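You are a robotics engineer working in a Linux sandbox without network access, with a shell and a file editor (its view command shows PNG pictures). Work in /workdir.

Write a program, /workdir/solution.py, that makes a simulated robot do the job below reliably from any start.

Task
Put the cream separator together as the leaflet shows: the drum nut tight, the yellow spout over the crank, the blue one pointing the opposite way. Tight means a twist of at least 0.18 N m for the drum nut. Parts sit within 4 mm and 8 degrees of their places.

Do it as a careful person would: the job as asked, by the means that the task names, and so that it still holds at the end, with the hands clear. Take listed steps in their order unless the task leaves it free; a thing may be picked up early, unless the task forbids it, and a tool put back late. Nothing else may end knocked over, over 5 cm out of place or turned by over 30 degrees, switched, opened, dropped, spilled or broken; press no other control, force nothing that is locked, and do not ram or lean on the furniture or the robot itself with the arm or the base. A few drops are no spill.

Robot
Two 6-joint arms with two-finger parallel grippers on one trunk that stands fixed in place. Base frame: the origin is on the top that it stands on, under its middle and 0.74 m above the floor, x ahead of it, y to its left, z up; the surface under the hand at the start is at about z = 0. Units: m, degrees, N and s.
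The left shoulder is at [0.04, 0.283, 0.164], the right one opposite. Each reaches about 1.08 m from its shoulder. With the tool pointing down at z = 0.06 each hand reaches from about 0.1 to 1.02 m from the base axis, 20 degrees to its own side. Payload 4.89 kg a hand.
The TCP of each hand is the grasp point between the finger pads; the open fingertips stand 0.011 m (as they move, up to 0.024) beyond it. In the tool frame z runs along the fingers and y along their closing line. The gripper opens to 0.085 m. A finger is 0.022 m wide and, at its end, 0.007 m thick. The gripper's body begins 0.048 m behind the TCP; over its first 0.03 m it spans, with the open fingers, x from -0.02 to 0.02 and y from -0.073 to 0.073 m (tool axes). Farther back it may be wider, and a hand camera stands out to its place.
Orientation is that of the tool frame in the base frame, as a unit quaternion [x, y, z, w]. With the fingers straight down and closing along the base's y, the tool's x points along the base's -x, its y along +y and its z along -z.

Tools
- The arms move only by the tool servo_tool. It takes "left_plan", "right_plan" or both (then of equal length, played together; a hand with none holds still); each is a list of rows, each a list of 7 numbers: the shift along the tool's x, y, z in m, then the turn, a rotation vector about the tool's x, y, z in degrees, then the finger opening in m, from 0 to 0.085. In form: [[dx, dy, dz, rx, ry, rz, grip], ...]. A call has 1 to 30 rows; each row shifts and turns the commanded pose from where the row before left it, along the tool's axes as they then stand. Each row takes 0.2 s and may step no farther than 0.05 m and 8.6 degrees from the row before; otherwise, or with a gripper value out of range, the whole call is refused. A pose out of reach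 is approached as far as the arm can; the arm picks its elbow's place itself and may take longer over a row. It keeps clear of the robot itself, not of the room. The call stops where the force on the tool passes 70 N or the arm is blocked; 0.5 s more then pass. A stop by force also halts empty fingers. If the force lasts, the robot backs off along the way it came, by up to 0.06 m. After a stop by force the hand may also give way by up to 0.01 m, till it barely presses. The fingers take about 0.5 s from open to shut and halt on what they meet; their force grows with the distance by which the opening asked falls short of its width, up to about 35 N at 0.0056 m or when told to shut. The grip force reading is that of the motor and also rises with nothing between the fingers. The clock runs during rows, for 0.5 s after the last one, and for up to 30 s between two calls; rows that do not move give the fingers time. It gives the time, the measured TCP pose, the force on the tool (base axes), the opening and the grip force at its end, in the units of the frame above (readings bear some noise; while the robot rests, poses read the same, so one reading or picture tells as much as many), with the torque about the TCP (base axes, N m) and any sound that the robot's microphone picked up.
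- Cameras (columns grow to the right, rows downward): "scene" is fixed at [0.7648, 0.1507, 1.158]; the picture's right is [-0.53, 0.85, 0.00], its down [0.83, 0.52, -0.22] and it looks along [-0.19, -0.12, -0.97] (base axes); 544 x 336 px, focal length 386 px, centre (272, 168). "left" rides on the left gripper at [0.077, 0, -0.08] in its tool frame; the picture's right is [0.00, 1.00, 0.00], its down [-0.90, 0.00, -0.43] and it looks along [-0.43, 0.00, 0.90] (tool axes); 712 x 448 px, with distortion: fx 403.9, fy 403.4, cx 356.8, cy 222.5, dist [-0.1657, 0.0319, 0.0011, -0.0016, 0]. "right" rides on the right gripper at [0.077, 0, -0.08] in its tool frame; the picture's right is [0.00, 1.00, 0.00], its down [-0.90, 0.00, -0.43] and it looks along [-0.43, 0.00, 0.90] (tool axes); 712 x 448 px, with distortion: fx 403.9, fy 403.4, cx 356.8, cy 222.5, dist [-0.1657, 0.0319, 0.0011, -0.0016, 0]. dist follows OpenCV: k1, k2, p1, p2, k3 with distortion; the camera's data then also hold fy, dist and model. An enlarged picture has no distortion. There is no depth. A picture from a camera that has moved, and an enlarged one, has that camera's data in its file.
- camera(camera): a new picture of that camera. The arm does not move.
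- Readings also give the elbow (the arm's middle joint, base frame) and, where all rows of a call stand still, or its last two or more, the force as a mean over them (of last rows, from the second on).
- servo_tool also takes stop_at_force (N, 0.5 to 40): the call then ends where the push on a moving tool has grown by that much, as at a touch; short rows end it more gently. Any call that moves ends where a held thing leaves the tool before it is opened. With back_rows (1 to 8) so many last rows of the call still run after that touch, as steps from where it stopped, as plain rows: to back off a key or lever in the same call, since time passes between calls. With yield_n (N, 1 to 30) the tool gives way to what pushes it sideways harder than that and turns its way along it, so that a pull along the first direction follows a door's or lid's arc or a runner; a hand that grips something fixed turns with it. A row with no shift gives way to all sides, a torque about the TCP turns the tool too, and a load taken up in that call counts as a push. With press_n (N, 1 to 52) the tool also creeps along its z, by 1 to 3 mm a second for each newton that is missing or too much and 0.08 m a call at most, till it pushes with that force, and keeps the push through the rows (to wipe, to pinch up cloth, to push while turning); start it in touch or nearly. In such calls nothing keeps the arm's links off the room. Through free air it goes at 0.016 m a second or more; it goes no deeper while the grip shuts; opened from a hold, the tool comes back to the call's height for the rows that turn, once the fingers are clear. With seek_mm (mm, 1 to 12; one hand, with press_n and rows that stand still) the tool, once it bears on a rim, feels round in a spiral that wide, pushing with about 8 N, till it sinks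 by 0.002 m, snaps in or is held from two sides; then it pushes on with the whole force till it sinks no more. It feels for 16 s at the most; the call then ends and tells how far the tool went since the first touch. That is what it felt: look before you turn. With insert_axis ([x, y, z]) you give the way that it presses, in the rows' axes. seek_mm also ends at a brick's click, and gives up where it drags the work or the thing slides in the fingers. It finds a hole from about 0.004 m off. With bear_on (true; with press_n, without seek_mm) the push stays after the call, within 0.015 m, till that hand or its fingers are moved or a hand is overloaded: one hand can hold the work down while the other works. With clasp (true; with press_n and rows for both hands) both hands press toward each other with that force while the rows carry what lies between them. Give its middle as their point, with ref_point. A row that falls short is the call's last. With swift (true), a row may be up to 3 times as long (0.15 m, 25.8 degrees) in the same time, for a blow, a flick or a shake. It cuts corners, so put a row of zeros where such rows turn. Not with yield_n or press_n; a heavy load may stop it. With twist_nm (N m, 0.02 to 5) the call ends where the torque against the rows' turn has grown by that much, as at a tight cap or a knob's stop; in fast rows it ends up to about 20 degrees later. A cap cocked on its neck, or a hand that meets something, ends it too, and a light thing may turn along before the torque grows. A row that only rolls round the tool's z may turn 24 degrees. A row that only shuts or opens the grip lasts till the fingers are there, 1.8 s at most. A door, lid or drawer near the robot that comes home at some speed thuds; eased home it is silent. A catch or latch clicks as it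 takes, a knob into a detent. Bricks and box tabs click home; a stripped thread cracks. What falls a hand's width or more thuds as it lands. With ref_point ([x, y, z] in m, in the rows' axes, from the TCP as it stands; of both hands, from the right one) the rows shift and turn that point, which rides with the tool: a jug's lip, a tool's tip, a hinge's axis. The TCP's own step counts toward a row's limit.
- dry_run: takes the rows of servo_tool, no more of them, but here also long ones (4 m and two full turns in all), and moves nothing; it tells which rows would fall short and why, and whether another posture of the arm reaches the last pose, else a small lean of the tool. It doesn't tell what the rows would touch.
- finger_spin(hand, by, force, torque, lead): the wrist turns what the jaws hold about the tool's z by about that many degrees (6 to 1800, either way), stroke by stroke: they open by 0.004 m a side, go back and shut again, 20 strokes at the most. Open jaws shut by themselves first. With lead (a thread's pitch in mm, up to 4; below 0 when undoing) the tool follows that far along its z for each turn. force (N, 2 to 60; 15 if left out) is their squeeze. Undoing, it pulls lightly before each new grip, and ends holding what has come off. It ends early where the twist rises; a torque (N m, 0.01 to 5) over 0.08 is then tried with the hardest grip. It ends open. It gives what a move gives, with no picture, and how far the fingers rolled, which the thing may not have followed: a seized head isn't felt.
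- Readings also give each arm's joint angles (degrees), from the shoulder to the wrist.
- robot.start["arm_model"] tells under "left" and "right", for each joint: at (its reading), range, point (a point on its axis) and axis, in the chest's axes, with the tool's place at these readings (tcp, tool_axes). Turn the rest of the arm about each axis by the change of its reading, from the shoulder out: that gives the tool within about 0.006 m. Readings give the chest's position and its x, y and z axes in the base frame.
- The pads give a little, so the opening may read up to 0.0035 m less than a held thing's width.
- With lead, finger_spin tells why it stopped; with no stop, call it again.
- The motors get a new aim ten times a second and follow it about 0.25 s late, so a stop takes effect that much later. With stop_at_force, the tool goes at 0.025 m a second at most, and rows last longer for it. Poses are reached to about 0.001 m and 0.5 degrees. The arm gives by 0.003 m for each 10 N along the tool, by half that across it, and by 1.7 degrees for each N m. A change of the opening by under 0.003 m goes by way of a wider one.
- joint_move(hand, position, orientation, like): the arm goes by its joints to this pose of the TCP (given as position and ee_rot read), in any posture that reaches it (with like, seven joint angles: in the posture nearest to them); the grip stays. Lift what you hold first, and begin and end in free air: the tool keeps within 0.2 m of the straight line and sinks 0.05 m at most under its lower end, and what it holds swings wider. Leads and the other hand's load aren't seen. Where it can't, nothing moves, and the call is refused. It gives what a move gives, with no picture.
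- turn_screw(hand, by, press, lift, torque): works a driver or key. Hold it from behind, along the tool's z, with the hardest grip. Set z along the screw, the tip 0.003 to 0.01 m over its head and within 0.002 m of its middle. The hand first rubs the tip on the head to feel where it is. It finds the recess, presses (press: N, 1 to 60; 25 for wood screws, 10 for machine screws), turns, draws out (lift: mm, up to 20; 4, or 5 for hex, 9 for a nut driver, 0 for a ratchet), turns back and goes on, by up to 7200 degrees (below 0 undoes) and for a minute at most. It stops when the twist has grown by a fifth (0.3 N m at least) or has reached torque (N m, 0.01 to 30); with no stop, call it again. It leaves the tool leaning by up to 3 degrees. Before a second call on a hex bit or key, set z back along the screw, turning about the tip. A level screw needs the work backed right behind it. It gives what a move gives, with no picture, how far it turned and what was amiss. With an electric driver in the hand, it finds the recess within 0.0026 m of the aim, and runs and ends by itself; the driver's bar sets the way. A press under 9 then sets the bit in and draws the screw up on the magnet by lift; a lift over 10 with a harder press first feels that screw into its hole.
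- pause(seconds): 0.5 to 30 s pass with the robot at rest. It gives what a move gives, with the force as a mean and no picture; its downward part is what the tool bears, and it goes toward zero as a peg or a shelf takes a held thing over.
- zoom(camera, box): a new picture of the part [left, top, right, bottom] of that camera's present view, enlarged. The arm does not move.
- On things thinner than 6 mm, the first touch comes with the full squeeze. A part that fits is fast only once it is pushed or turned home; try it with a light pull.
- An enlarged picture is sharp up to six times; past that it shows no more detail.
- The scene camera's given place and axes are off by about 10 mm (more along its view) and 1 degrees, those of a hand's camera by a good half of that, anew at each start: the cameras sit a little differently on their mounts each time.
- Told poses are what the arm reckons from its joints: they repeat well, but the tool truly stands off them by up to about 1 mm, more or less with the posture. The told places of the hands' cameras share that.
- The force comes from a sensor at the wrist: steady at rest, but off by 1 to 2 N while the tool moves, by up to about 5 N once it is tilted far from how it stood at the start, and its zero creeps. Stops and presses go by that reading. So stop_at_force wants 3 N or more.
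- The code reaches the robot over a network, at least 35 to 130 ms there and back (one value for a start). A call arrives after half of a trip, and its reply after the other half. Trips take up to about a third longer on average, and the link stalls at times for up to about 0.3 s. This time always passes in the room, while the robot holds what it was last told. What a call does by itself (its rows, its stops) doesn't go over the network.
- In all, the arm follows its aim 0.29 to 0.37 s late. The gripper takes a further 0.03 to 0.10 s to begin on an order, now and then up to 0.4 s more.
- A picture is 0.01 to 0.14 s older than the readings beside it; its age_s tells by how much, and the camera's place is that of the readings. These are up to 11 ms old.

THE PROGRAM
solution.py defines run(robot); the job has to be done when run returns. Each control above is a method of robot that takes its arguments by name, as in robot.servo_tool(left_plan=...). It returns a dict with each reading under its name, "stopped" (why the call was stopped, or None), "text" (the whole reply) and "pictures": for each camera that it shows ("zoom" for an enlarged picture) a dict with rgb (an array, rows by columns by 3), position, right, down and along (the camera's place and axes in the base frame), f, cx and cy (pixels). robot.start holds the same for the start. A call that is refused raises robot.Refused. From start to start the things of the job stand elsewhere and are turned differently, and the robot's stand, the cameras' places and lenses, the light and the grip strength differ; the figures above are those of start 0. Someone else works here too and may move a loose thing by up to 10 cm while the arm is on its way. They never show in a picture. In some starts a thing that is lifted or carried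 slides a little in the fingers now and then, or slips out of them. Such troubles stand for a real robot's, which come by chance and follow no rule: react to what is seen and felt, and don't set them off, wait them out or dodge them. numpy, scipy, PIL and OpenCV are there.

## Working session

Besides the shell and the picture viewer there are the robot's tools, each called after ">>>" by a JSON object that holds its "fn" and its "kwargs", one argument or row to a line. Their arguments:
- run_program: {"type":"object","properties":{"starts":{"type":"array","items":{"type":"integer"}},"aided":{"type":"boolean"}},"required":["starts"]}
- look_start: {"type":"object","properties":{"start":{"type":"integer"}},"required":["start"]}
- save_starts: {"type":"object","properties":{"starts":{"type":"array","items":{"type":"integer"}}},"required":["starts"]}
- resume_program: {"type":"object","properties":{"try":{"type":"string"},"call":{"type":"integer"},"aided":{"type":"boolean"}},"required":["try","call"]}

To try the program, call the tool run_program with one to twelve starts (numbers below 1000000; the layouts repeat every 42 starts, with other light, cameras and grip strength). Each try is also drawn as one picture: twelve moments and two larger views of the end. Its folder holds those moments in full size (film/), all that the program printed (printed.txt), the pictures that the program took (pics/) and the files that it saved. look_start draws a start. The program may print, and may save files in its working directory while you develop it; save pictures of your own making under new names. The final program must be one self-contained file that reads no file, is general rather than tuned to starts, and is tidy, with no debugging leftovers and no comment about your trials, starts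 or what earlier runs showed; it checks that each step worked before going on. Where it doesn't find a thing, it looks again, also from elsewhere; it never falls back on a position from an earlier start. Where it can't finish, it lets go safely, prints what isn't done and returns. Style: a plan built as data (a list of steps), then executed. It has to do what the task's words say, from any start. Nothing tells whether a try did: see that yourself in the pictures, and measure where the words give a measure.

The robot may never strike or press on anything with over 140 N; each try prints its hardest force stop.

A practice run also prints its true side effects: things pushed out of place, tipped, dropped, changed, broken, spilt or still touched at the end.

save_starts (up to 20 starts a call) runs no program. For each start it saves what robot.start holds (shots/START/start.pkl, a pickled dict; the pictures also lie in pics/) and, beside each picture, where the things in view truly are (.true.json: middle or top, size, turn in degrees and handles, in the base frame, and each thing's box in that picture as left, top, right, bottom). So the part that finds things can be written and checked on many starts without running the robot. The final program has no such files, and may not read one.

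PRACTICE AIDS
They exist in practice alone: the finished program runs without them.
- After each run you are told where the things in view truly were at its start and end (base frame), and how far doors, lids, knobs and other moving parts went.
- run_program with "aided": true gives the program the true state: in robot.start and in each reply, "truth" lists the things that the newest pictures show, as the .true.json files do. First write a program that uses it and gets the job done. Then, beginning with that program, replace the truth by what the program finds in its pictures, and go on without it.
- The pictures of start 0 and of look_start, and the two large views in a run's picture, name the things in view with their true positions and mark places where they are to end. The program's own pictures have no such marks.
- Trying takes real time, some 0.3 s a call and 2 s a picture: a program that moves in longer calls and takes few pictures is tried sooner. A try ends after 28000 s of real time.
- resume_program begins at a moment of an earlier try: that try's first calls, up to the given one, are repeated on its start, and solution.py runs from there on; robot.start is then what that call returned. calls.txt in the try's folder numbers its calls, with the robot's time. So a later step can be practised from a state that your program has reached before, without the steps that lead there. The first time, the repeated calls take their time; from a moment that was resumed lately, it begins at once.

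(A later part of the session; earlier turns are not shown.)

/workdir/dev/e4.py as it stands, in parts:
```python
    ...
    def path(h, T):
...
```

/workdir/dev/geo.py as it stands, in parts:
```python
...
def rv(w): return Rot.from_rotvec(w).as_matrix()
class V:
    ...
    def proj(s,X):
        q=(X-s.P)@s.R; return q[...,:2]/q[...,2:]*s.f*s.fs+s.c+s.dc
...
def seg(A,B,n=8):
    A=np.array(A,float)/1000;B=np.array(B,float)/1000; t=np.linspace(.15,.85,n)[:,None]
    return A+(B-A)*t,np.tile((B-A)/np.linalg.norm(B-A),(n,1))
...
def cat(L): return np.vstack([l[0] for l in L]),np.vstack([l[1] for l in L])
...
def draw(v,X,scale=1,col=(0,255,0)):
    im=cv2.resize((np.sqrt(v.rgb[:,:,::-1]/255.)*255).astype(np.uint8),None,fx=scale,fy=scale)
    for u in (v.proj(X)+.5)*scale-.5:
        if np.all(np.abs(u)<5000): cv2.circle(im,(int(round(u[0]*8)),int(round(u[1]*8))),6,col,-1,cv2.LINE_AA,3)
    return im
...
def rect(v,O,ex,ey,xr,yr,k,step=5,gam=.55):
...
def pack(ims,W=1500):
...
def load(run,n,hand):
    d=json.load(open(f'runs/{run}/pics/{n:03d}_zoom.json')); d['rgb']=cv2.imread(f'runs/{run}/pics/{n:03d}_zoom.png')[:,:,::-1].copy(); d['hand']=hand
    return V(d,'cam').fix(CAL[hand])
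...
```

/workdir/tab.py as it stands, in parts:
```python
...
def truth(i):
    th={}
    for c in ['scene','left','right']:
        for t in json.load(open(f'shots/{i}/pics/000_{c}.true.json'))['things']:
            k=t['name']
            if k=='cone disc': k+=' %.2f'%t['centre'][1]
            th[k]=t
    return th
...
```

View /workdir/pics/a.png

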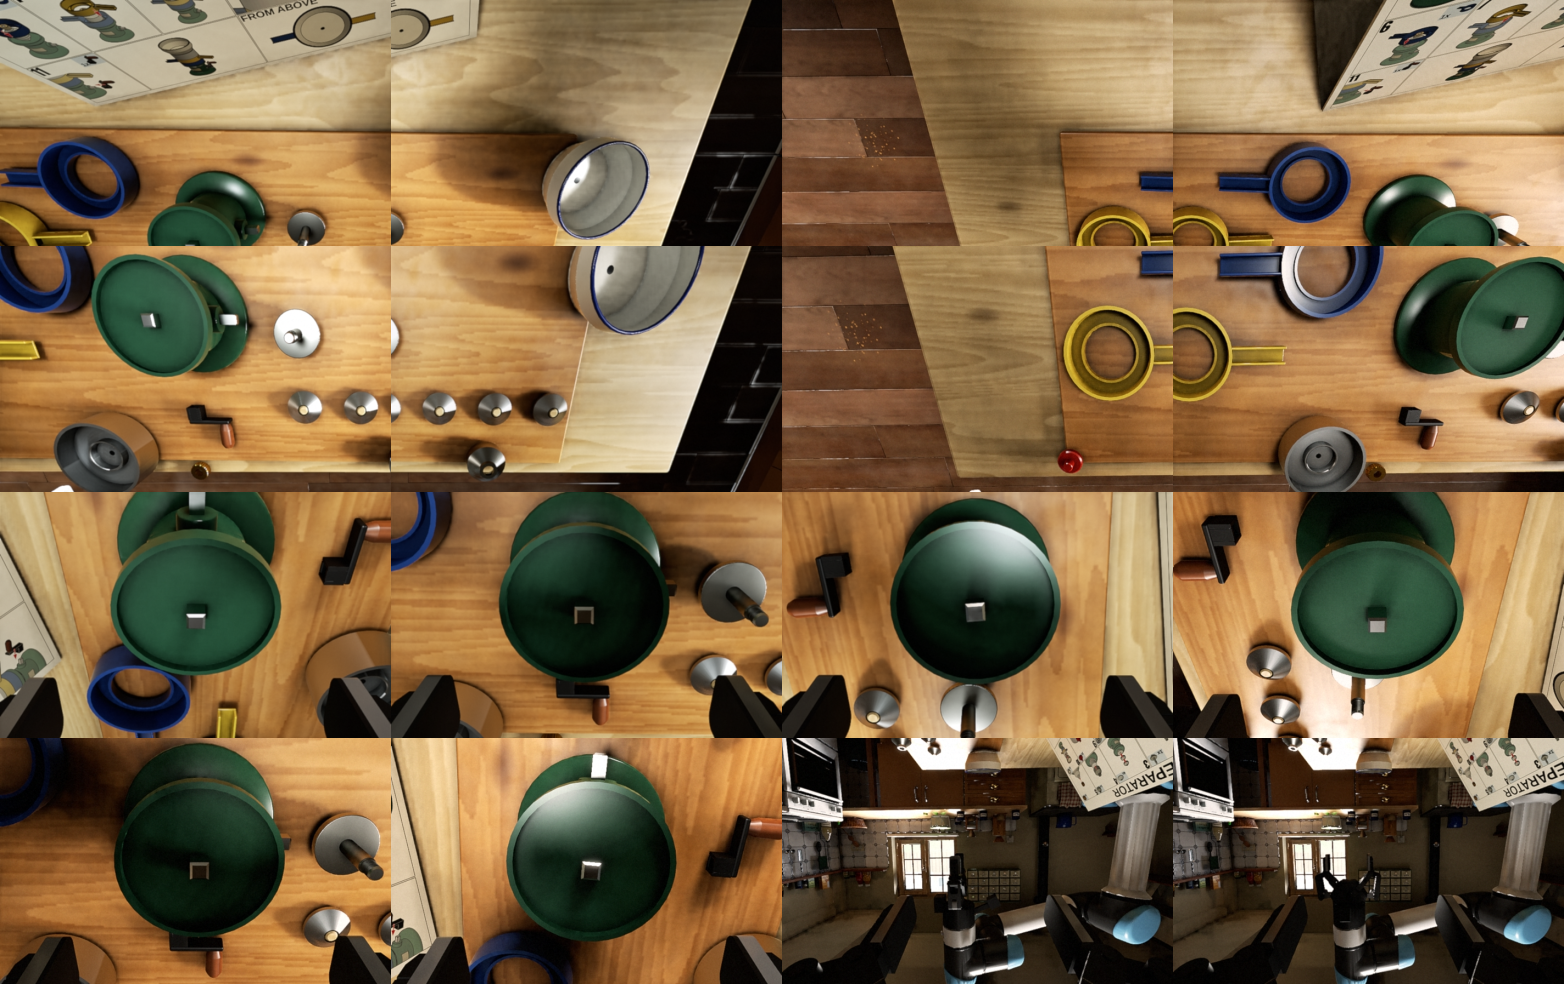

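```bash
cd /workdir; cat > dev/g4.py <<'EOF'
import sys; sys.path.append('dev')
from geo import *
L=pickle.load(open('runs/007_start3/log.pkl','rb'))
pl=None;ims=[];prev=None
for i,(n,kw,r) in enumerate(L):
    if 'left_position' in r: last=r
    t=[(t['centre'],t['yaw']) for t in r.get('truth',[]) if 'leaf' in t['name']]
    if t and t!=prev: print(i,n,list(kw),t,last['left_position'],last['right_position'],last['left_joint angles'],last['right_joint angles']); prev=t
    if n=='zoom' and kw['box']==[0,0,712,448]:
        d=dict(r['pictures']['zoom']); d['rgb']=cv2.imdecode(d['png'],1); v=V(d,'cam'); p=np.array(last['left_position']); R=Rot.from_quat(last['left_ee_rot']).as_matrix()
        ims.append(rect(v,p,R[:,0] if not ims else R[:,1],-R[:,2],(-160,160),(-30,330),2,20,.35))
cv2.imwrite('pics/a.png',pack(ims,1300))
EOF
python3 dev/g4.py
```

```text
0 start [] [([0.244, 0.084, 0.133], 102.0)] [0.4864, 0.2799, 0.3639] [0.465, -0.0941, 0.3916] [0.8, -8.5, 0.0, 95.4, 86.8, 90.0, 0.8] [23.9, 1.8, 0.0, 81.6, 83.4, 90.0, 23.7]
12 servo_tool ['left_plan'] [([0.257, 0.093, 0.133], 98.0)] [0.5365, 0.1074, 0.2474] [0.5002, -0.4805, 0.3891] [14.4, 6.7, 0.0, 99.2, 109.0, 78.1, -75.2] [-25.5, -8.9, 0.0, 92.0, 83.1, 89.8, -25.7]
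```

View /workdir/pics/a.png

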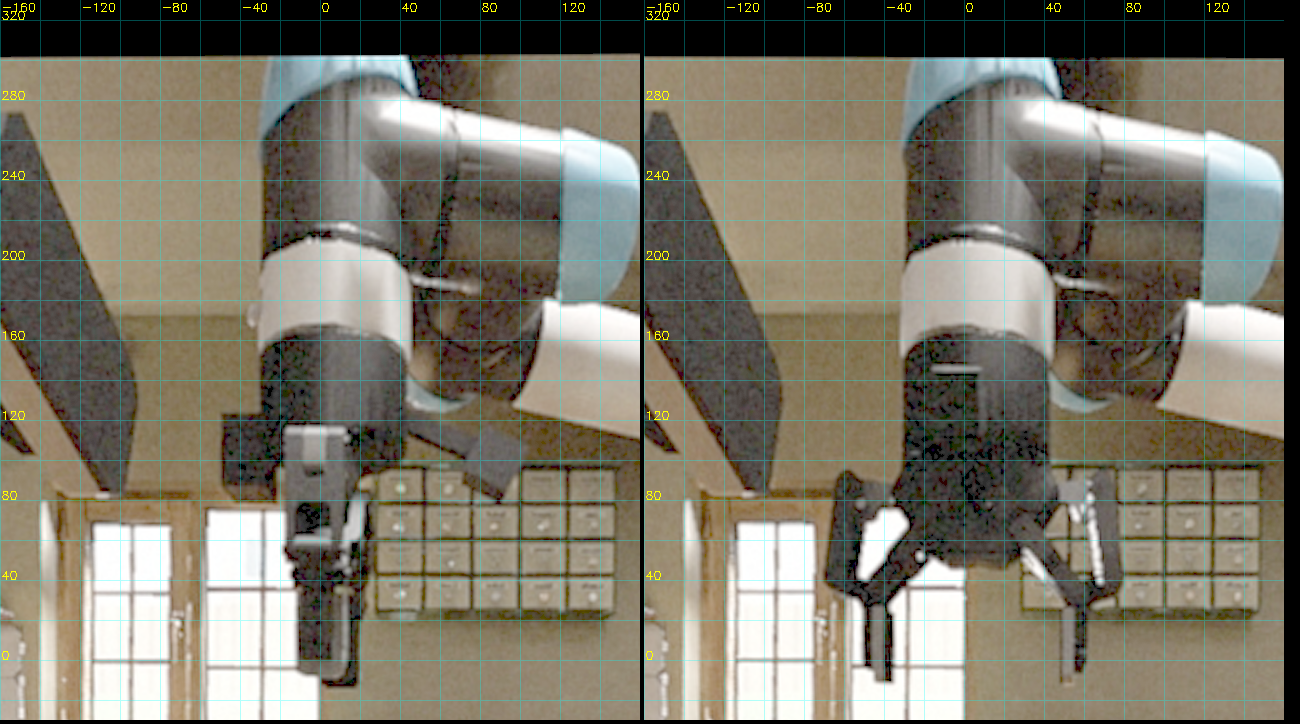

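```bash
cd /workdir; cat > dev/g5.py <<'EOF'
import sys; sys.path.append('dev'); sys.path.append('.')
from geo import *; from tab import truth
ims=[]
for i in (11,16,17):
    s=pickle.load(open(f'shots/{i}/start.pkl','rb')); v=V(s['pictures']['scene'],'cam'); t=truth(i)['cream separator leaflet']
    R=rv([0,0,np.radians(t['yaw']-90)]); c=np.array([*t['centre'][:2],0])
    P=[(96.5,210,0),(96.5,-210,0),(-96.5,-210,0),(-96.5,210,0),(-96.5,210,265),(-96.5,-210,265)]
    X=cat([seg(P[a],P[b],20) for a,b in ((0,1),(1,2),(2,3),(3,0),(4,5),(0,4),(1,5),(2,5))])[0]@R.T+c
    im=draw(v,X,2.5,(0,0,255)); u=(v.proj(c+[0,0,.12])*2.5).astype(int); u=np.clip(u,250,[1360-250,840-250]); ims.append(im[u[1]-250:u[1]+250,u[0]-250:u[0]+250])
cv2.imwrite('pics/a.png',pack(ims,1520))
EOF
python3 dev/g5.py
```

```text
(no output)
```

View /workdir/pics/a.png

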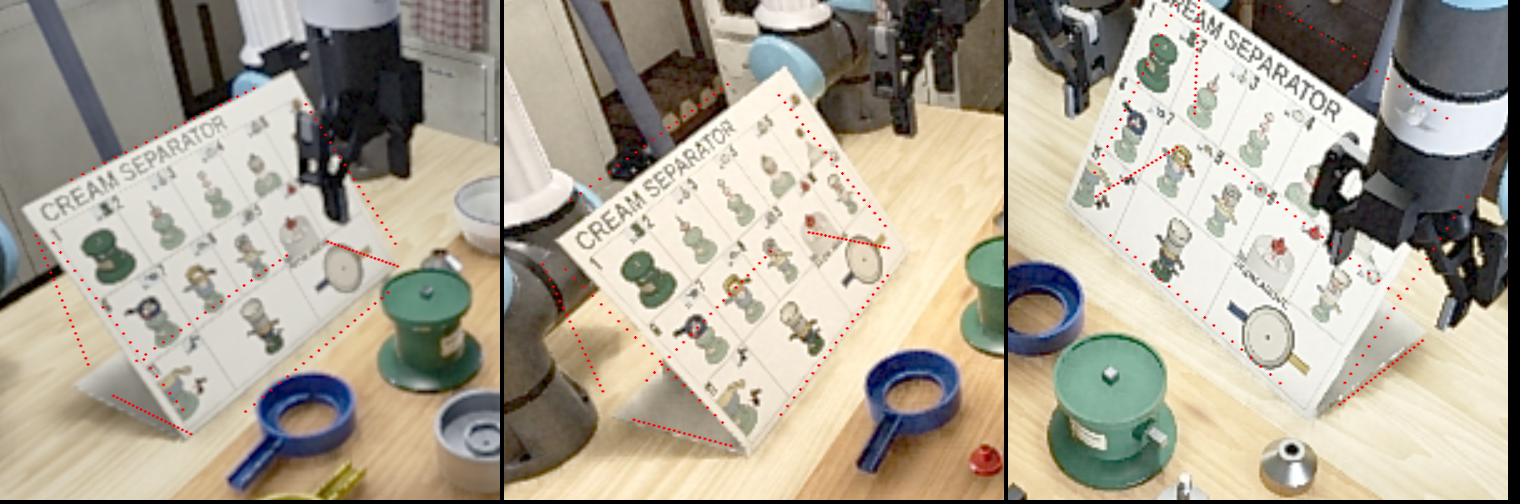

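```bash
cd /workdir && ls -la . dev dev/src && cat dev/src/0_head.py dev/src/1_parts.py
```

```text
.:
total 60
drwxr-xr-x  7 agent agent  4096 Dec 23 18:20 .
drwxr-xr-x 22 root  root   4096 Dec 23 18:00 ..
drwxr-xr-x  3 agent agent  4096 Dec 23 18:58 dev
drwxr-xr-x  2 agent agent  4096 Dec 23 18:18 pics
drwxr-xr-x 10 agent agent  4096 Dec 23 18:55 runs
drwxr-xr-x 42 agent agent  4096 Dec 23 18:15 shots
-rw-r--r--  1 agent agent 21033 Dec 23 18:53 solution.py
drwxr-xr-x  3 agent agent  4096 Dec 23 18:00 start0
-rw-r--r--  1 agent agent  1255 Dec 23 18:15 tab.py

dev:
total 96
drwxr-xr-x 3 agent agent 4096 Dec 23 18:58 .
drwxr-xr-x 7 agent agent 4096 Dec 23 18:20 ..
-rw-r--r-- 1 agent agent  965 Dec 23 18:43 cal0.py
-rw-r--r-- 1 agent agent  296 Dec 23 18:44 cal005.npy
-rw-r--r-- 1 agent agent 1666 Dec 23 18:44 cal1.py
-rw-r--r-- 1 agent agent 1669 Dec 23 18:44 cal2.py
-rw-r--r-- 1 agent agent 1790 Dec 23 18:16 e1.py
-rw-r--r-- 1 agent agent 3421 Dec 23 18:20 e2.py
-rw-r--r-- 1 agent agent  493 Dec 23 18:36 e3.py
-rw-r--r-- 1 agent agent 3027 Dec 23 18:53 e4.py
-rw-r--r-- 1 agent agent  718 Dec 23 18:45 g1.py
-rw-r--r-- 1 agent agent  732 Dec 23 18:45 g2.py
-rw-r--r-- 1 agent agent 2624 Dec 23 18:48 g3.py
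-rw-r--r-- 1 agent agent  787 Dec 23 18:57 g4.py
-rw-r--r-- 1 agent agent  728 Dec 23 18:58 g5.py
-rw-r--r-- 1 agent agent 6516 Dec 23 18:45 geo.py
-rw-r--r-- 1 agent agent 3556 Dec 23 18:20 lib0.py
-rw-r--r-- 1 agent agent  746 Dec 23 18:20 m.py
-rw-r--r-- 1 agent agent  495 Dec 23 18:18 mont.py
-rw-r--r-- 1 agent agent 1057 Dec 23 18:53 rec.py
drwxr-xr-x 2 agent agent 4096 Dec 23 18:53 src
-rw-r--r-- 1 agent agent  854 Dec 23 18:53 t_kin.py
-rw-r--r-- 1 agent agent  217 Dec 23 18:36 v.py

dev/src:
total 32
drwxr-xr-x 2 agent agent  4096 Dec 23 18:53 .
drwxr-xr-x 3 agent agent  4096 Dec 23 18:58 ..
-rw-r--r-- 1 agent agent  2186 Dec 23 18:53 0_head.py
-rw-r--r-- 1 agent agent 10348 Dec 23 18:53 1_parts.py
-rw-r--r-- 1 agent agent  4415 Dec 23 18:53 3_arm.py
"""Puts the cream separator together in the order of its leaflet.

Parts are found by fitting their outlines to pictures from the hand cameras, whose mounts are
first calibrated on the stand. Moves are checked against a model of the room before they run.
Part drawings are in millimetres; everything else is in metres, degrees and newtons.
"""
from dataclasses import dataclass, field
from itertools import product

import cv2
import numpy as np
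from scipy.spatial.transform import Rotation

MM = 0.001
X, Y, Z = np.eye(3)
HANDS = ("left", "right")


class Setback(Exception):
    """An attempt did not work; the message says what was seen or felt."""


# ---------------------------------------------------------------- frames

def unit(v):
    return v / np.maximum(np.linalg.norm(v, axis=-1, keepdims=True), 1e-12)


def frame(rotation=np.eye(3), position=(0, 0, 0)):
    pose = np.eye(4)
    pose[:3, :3], pose[:3, 3] = rotation, position
    return pose


def shift(vector):
    return frame(position=vector)


def turn(axis, degrees):
    return frame(cv2.Rodrigues(np.asarray(axis, float) * np.radians(degrees))[0])


def turn_about(point, axis, degrees):
    return shift(point) @ turn(axis, degrees) @ shift(-np.asarray(point))


def inverse(pose):
    return frame(pose[:3, :3].T, -pose[:3, :3].T @ pose[:3, 3])


def carry(pose, points):
    return np.asarray(points) @ pose[:3, :3].T + pose[:3, 3]


def rotation_vector(rotation):
    return Rotation.from_matrix(rotation[:3, :3]).as_rotvec(degrees=True)


def angle_between(a, b):
    return float(np.degrees(np.arccos(np.clip(unit(a) @ unit(b), -1, 1))))


def tilt_of(pose):
    return angle_between(pose[:3, 2], Z)


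def heading(azimuth, elevation=0.0):
    a, e = np.radians([azimuth, elevation])
    return np.array([np.cos(a) * np.cos(e), np.sin(a) * np.cos(e), np.sin(e)])


def upright_turn(axis):
    """The smallest turn that brings an axis to the vertical."""
    return turn(unit(np.cross(axis, Z)), angle_between(axis, Z))


def between(a, b, share):
    pose = a @ turn(rotation_vector(inverse(a) @ b), share)
    pose[:3, 3] = a[:3, 3] + share * (b[:3, 3] - a[:3, 3])
    return pose


DOWN = turn(Y, 180)


# ---------------------------------------------------------------- shapes

def box(xs, ys, zs, pose=np.eye(4)):
    """A box from its extents in mm, as (pose of its middle, half sizes)."""
    extents = np.array([xs, ys, zs], float) * MM
    return pose @ shift(extents.mean(1)), np.abs(extents[:, 1] - extents[:, 0]) / 2


def box_skin(block, spacing):
    pose, half = block
    axes = [np.linspace(-h, h, int(2 * h / spacing) + 2) for h in half]
    points = np.stack(np.meshgrid(*axes), -1).reshape(-1, 3)
    return carry(pose, points[np.isclose(np.abs(points), half).any(1)])


def loop(corners, weight=1.0):
    return [(a, b, weight) for a, b in zip(corners, corners[1:] + corners[:1])]


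def square(half, z, weight=1.0):
    return loop([(half, half, z), (-half, half, z), (-half, -half, z), (half, -half, z)], weight)


class Shape:
    """A turned profile plus boxes, with the rims and straight edges that show in pictures."""
    CELL = 0.25 * MM

    def __init__(self, profile=(), rims=(), boxes=(), lines=(), axis=(0, 0), spacing=2.5 * MM):
        self.profile = np.array(profile, float).reshape(-1, 2) * MM
        self.axis = np.array([*axis, 0.0]) * MM
        self.boxes = list(boxes)
        edges = [self._rim(r * MM, z * MM, w, spacing) for r, z, w in rims]
        edges += [self._line(np.array(a) * MM, np.array(b) * MM, w, spacing) for a, b, w in lines]
        self.edges = np.vstack(edges) if edges else np.zeros((0, 7))
        skin = [box_skin(b, max(4 * MM, b[1].max() / 8)) for b in self.boxes]
        for a, b in zip(self.profile, self.profile[1:]):
            for r, z in np.linspace(a, b, int(np.linalg.norm(b - a) / (12 * MM)) + 2)[1:]:
                skin.append(self._rim(r, z, 1, 9 * MM)[:, :3])
        self.skin = np.vstack(skin)
        self.middle = (self.skin.min(0) + self.skin.max(0)) / 2
        self.radius = np.linalg.norm(self.skin - self.middle, axis=1).max()
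        if len(self.profile):
            self._tabulate_profile()

    def _rim(self, r, z, weight, spacing):
        a = np.linspace(0, 2 * np.pi, int(np.clip(2 * np.pi * r / spacing, 24, 100)), endpoint=False)
        c, s, one = np.cos(a), np.sin(a), np.ones_like(a)
        points = np.stack([r * c, r * s, z * one], 1) + self.axis
        return np.column_stack([points, -s, c, 0 * one, weight * one])

    @staticmethod
    def _line(a, b, weight, spacing):
        count = int(np.clip(np.linalg.norm(b - a) / spacing, 4, 40))
        points = a + np.outer((np.arange(count) + 1) / (count + 1), b - a)
        return np.column_stack([points, np.tile([*unit(b - a), weight], (count, 1))])

    def _tabulate_profile(self):
        self.corner = np.array([0.0, self.profile[:, 1].min() - 30 * MM])
        columns, rows = ((self.profile.max(0) + 30 * MM - self.corner) / self.CELL).astype(int)
        inside = np.zeros((rows, columns), np.uint8)
        cv2.fillPoly(inside, [np.round((self.profile - self.corner) / self.CELL).astype(np.int32)], 1)
        self.table = self.CELL * (cv2.distanceTransform(1 - inside, cv2.DIST_L2, 0)
                                  - np.maximum(cv2.distanceTransform(inside, cv2.DIST_L2, 0) - 1, 0))

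    def distance(self, points):
        """Signed distance of points, given in the shape's own frame."""
        least = np.full(len(points), np.inf)
        if len(self.profile):
            local = points - self.axis
            cell = (np.stack([np.hypot(local[:, 0], local[:, 1]), local[:, 2]], 1) - self.corner) / self.CELL
            held = np.clip(cell, 0, np.array(self.table.shape[::-1]) - 1)
            column, row = np.round(held).astype(int).T
            least = self.table[row, column] + np.hypot(*(cell - held).T) * self.CELL
        for pose, half in self.boxes:
            over = np.abs(carry(inverse(pose), points)) - half
            least = np.minimum(least, np.linalg.norm(np.maximum(over, 0), axis=1) + np.minimum(over.max(1), 0))
        return least

    def hides(self, points, eye):
        """Which points have some of this shape between them and the eye."""
        length = np.linalg.norm(eye - points, axis=1)
        rays = (eye - points) / length[:, None]
        hidden = np.zeros(len(points), bool)
        nearest = ((self.middle - points) * rays).sum(1)
        chord = self.radius ** 2 - ((self.middle - points) ** 2).sum(1) + nearest ** 2
        near = np.flatnonzero(chord > 0)
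        if not len(near):
            return hidden
        points, rays, length = points[near], rays[near], length[near]
        for pose, half in self.boxes:
            start, way = carry(inverse(pose), points), rays @ pose[:3, :3] + 1e-12
            ends = np.stack([(side * (half - 0.25 * MM) - start) / way for side in (-1, 1)])
            hidden[near] |= np.maximum(ends.min(0).max(1), 0.8 * MM) < np.minimum(ends.max(0).min(1), length)
        if len(self.profile):
            first = np.maximum(nearest[near] - np.sqrt(chord[near]), 1.0 * MM)
            steps = first[:, None] + np.arange(0, 2 * self.radius, 2 * MM)
            local = (points - self.axis)[:, None] + steps[..., None] * rays[:, None]
            cells = [(np.hypot(local[..., 0], local[..., 1]) / self.CELL).astype(np.float32),
                     ((local[..., 2] - self.corner[1]) / self.CELL).astype(np.float32)]
            depth = cv2.remap(self.table, *cells, cv2.INTER_NEAREST, borderValue=1.0)
            hidden[near] |= ((depth < -0.3 * MM) & (steps < length[:, None])).any(1)
        return hidden

    def outline(self, eye):
        """Edge samples (point, tangent, weight) that are not hidden by the shape itself."""
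        edges = [self.edges]
        local = eye - self.axis
        away, bearing = max(np.hypot(*local[:2]), 1e-6), np.arctan2(local[1], local[0])
        for (r0, z0), (r1, z1) in zip(self.profile, self.profile[1:]):
            if z1 - z0 > 4 * MM and abs(cosine := (r0 + (r1 - r0) * (local[2] - z0) / (z1 - z0)) / away) < 1:
                for a in (bearing - np.arccos(cosine), bearing + np.arccos(cosine)):
                    ends = [self.axis + [r * np.cos(a), r * np.sin(a), z] for r, z in ((r0, z0), (r1, z1))]
                    seen = np.sin(np.radians(angle_between(ends[1] - ends[0], eye - ends[0])))
                    edges.append(self._line(*ends, 0.6 * seen, 2.5 * MM))
        edges = np.vstack(edges)
        return edges[~self.hides(edges[:, :3], eye)]


def spout_shape():
    slope = turn_about([0.055, 0, 0.016], Y, 4)
    lines = [(carry(slope, np.array([60, side * y, z]) * MM) / MM, carry(slope, np.array([124, side * y, z]) * MM) / MM, w)
             for side in (-1, 1) for y, z, w in ((11, 30.5, 1.0), (8, 30.5, 0.5), (11, 16.5, 0.7))]
    return Shape([(34, 6), (45, 6), (45, 0), (49, 0), (51, 2), (51, 5), (56, 5), (56, 38), (52, 38), (52, 10.5),
                  (37.3, 10.5), (37.3, 18), (34, 18)],
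                 [(56, 38, 1), (52, 38, 1), (37.3, 18, 0.7), (34, 18, 0.7), (56, 5, 0.5), (34, 6, 0.3)],
                 [box((54, 125), (-11, 11), (16, 19), slope), box((54, 125), (-11, -8), (16, 31), slope),
                  box((54, 125), (8, 11), (16, 31), slope)], lines)


def crank_shape():
    corners = [(9.5, 9.5), (-9.5, 9.5), (-9.5, -9.5), (9.5, -9.5)]
    lines = square(9.5, 0) + [((x, y, 0), (x, y, 18), 1) for x, y in corners]
    lines += loop([(46.6, 9, 23.6), (-9, 9, 23.6), (-9, -9, 23.6), (46.6, -9, 23.6)])
    lines += [((10, y, 18.3), (46, y, 18.3), 0.7) for y in (-9, 9)] + [((46.6, -9, 18.3), (46.6, 9, 18.3), 0.7)]
    return Shape([(0, 24), (5.5, 24), (9, 35), (9, 54), (5.5, 62), (0, 62)], [(5.5, 62, 0.5)],
                 [box((-9.5, 9.5), (-9.5, 9.5), (0, 18)), box((-9.3, 47), (-9.3, 9.3), (18, 24))], lines, axis=(38, 0))


def stand_shape():
    end = [(69.5, 5, 63.2), (69.5, -5, 63.2), (69.5, -5, 53.2), (69.5, 5, 53.2)]
    lines = square(4.65, 113.5) + square(6, 112, 0.5) + loop(end, 0.7) + [((54, y, z), (x, y, z), 1) for x, y, z in end]
    return Shape([(0, 0), (68, 0), (68, 8.5), (42, 16), (42, 84), (56, 94), (56, 106.2), (52, 106.2), (52, 101), (0, 101)],
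                 [(55.9, 106.2, 1), (51.85, 106.2, 1), (56, 94, 0.4), (68, 8.5, 0.3)],
                 [box((-6, 6), (-6, 6), (101, 112.3)), box((40, 53), (-12, 12), (46, 70)),
                  box((53, 70), (-5, 5), (53.2, 63.2))], lines)


def drum_base_shape():
    upright = [((x, y, 0), (x, y, 16), 1) for x, y in product((-13, 13), repeat=2)]
    return Shape([(0, 16), (29, 16), (29, 23.8), (28.3, 24.5), (7, 24.5), (7, 66), (6, 67), (6, 80), (5, 81), (0, 81)],
                 [(28.6, 24.3, 1), (29, 16.3, 0.5), (5, 81, 1), (7, 66, 0.4), (7, 24.5, 0.4)],
                 [box((-13, 13), (-13, 13), (0, 16))], square(13, 0) + square(7.5, 0, 0.7) + upright)


SHAPES = {
    "stand": stand_shape(),
    "drum base": drum_base_shape(),
    "disc": Shape([(22, 0), (24, 0), (24, 5), (7.75, 18), (7.75, 13)], [(24, 5, 1), (7.75, 18, 1), (24, 0, 0.5)]),
    "hood": Shape([(26, 0), (29, 0), (29, 22.5), (13, 38), (13, 44), (7.75, 44), (7.75, 37), (26, 21)],
                  [(29, 22.5, 0.8), (13, 44, 1), (7.75, 44, 1.5), (29, 0, 0.4), (13, 38, 0.4)]),
    "nut": Shape([(6.2, 0), (12.8, 0), (13.8, 1), (13.8, 13), (12.8, 14), (6.2, 14)],
                 [(6.2, 14, 1), (13.7, 13, 1), (13.7, 1, 1), (6.2, 0, 1)], spacing=1.5 * MM),
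    "spout": spout_shape(),
    "chamber": Shape([(0, 21), (45, 21), (45, 0), (49, 0), (51, 2), (51, 5), (56, 5), (56, 56), (52, 56), (52, 25.5),
                      (23.4, 25.5), (23.4, 39.5), (21.6, 39.5), (20.2, 38.3), (20.2, 25.5), (0, 25.5)],
                     [(56, 56, 1), (52, 56, 1), (23.4, 39.5, 1), (20.2, 38.3, 0.6), (3.75, 25.5, 1), (56, 5, 0.4)]),
    "float": Shape([(0, 0), (17, 0), (19, 2), (19, 10), (17, 12), (7, 12), (7, 27), (6, 28), (0, 28)],
                   [(18.9, 10, 1), (18.9, 2, 1), (17, 12, 0.4), (7, 27, 0.6), (6, 28, 0.4)], spacing=2 * MM),
    "bowl": Shape([(0, 3), (45, 3), (45, 0), (49, 0), (51, 2), (51, 5), (56, 5), (69.5, 36), (69.5, 60), (70, 62),
                   (68.3, 64), (66, 62), (66, 39), (53, 9), (0, 7)],
                  [(70.2, 62, 1), (66.3, 62, 1), (4.75, 7, 1), (69.5, 36, 0.3)]),
    "crank": crank_shape(),
}
BOARD_TOP = 14 * MM
BOARD = Shape(boxes=[box((-165, 165), (-410, 410), (0, 14))], spacing=15 * MM,
              lines=loop([(165, 410, 13), (-165, 410, 13), (-165, -410, 13), (165, -410, 13)]))
```

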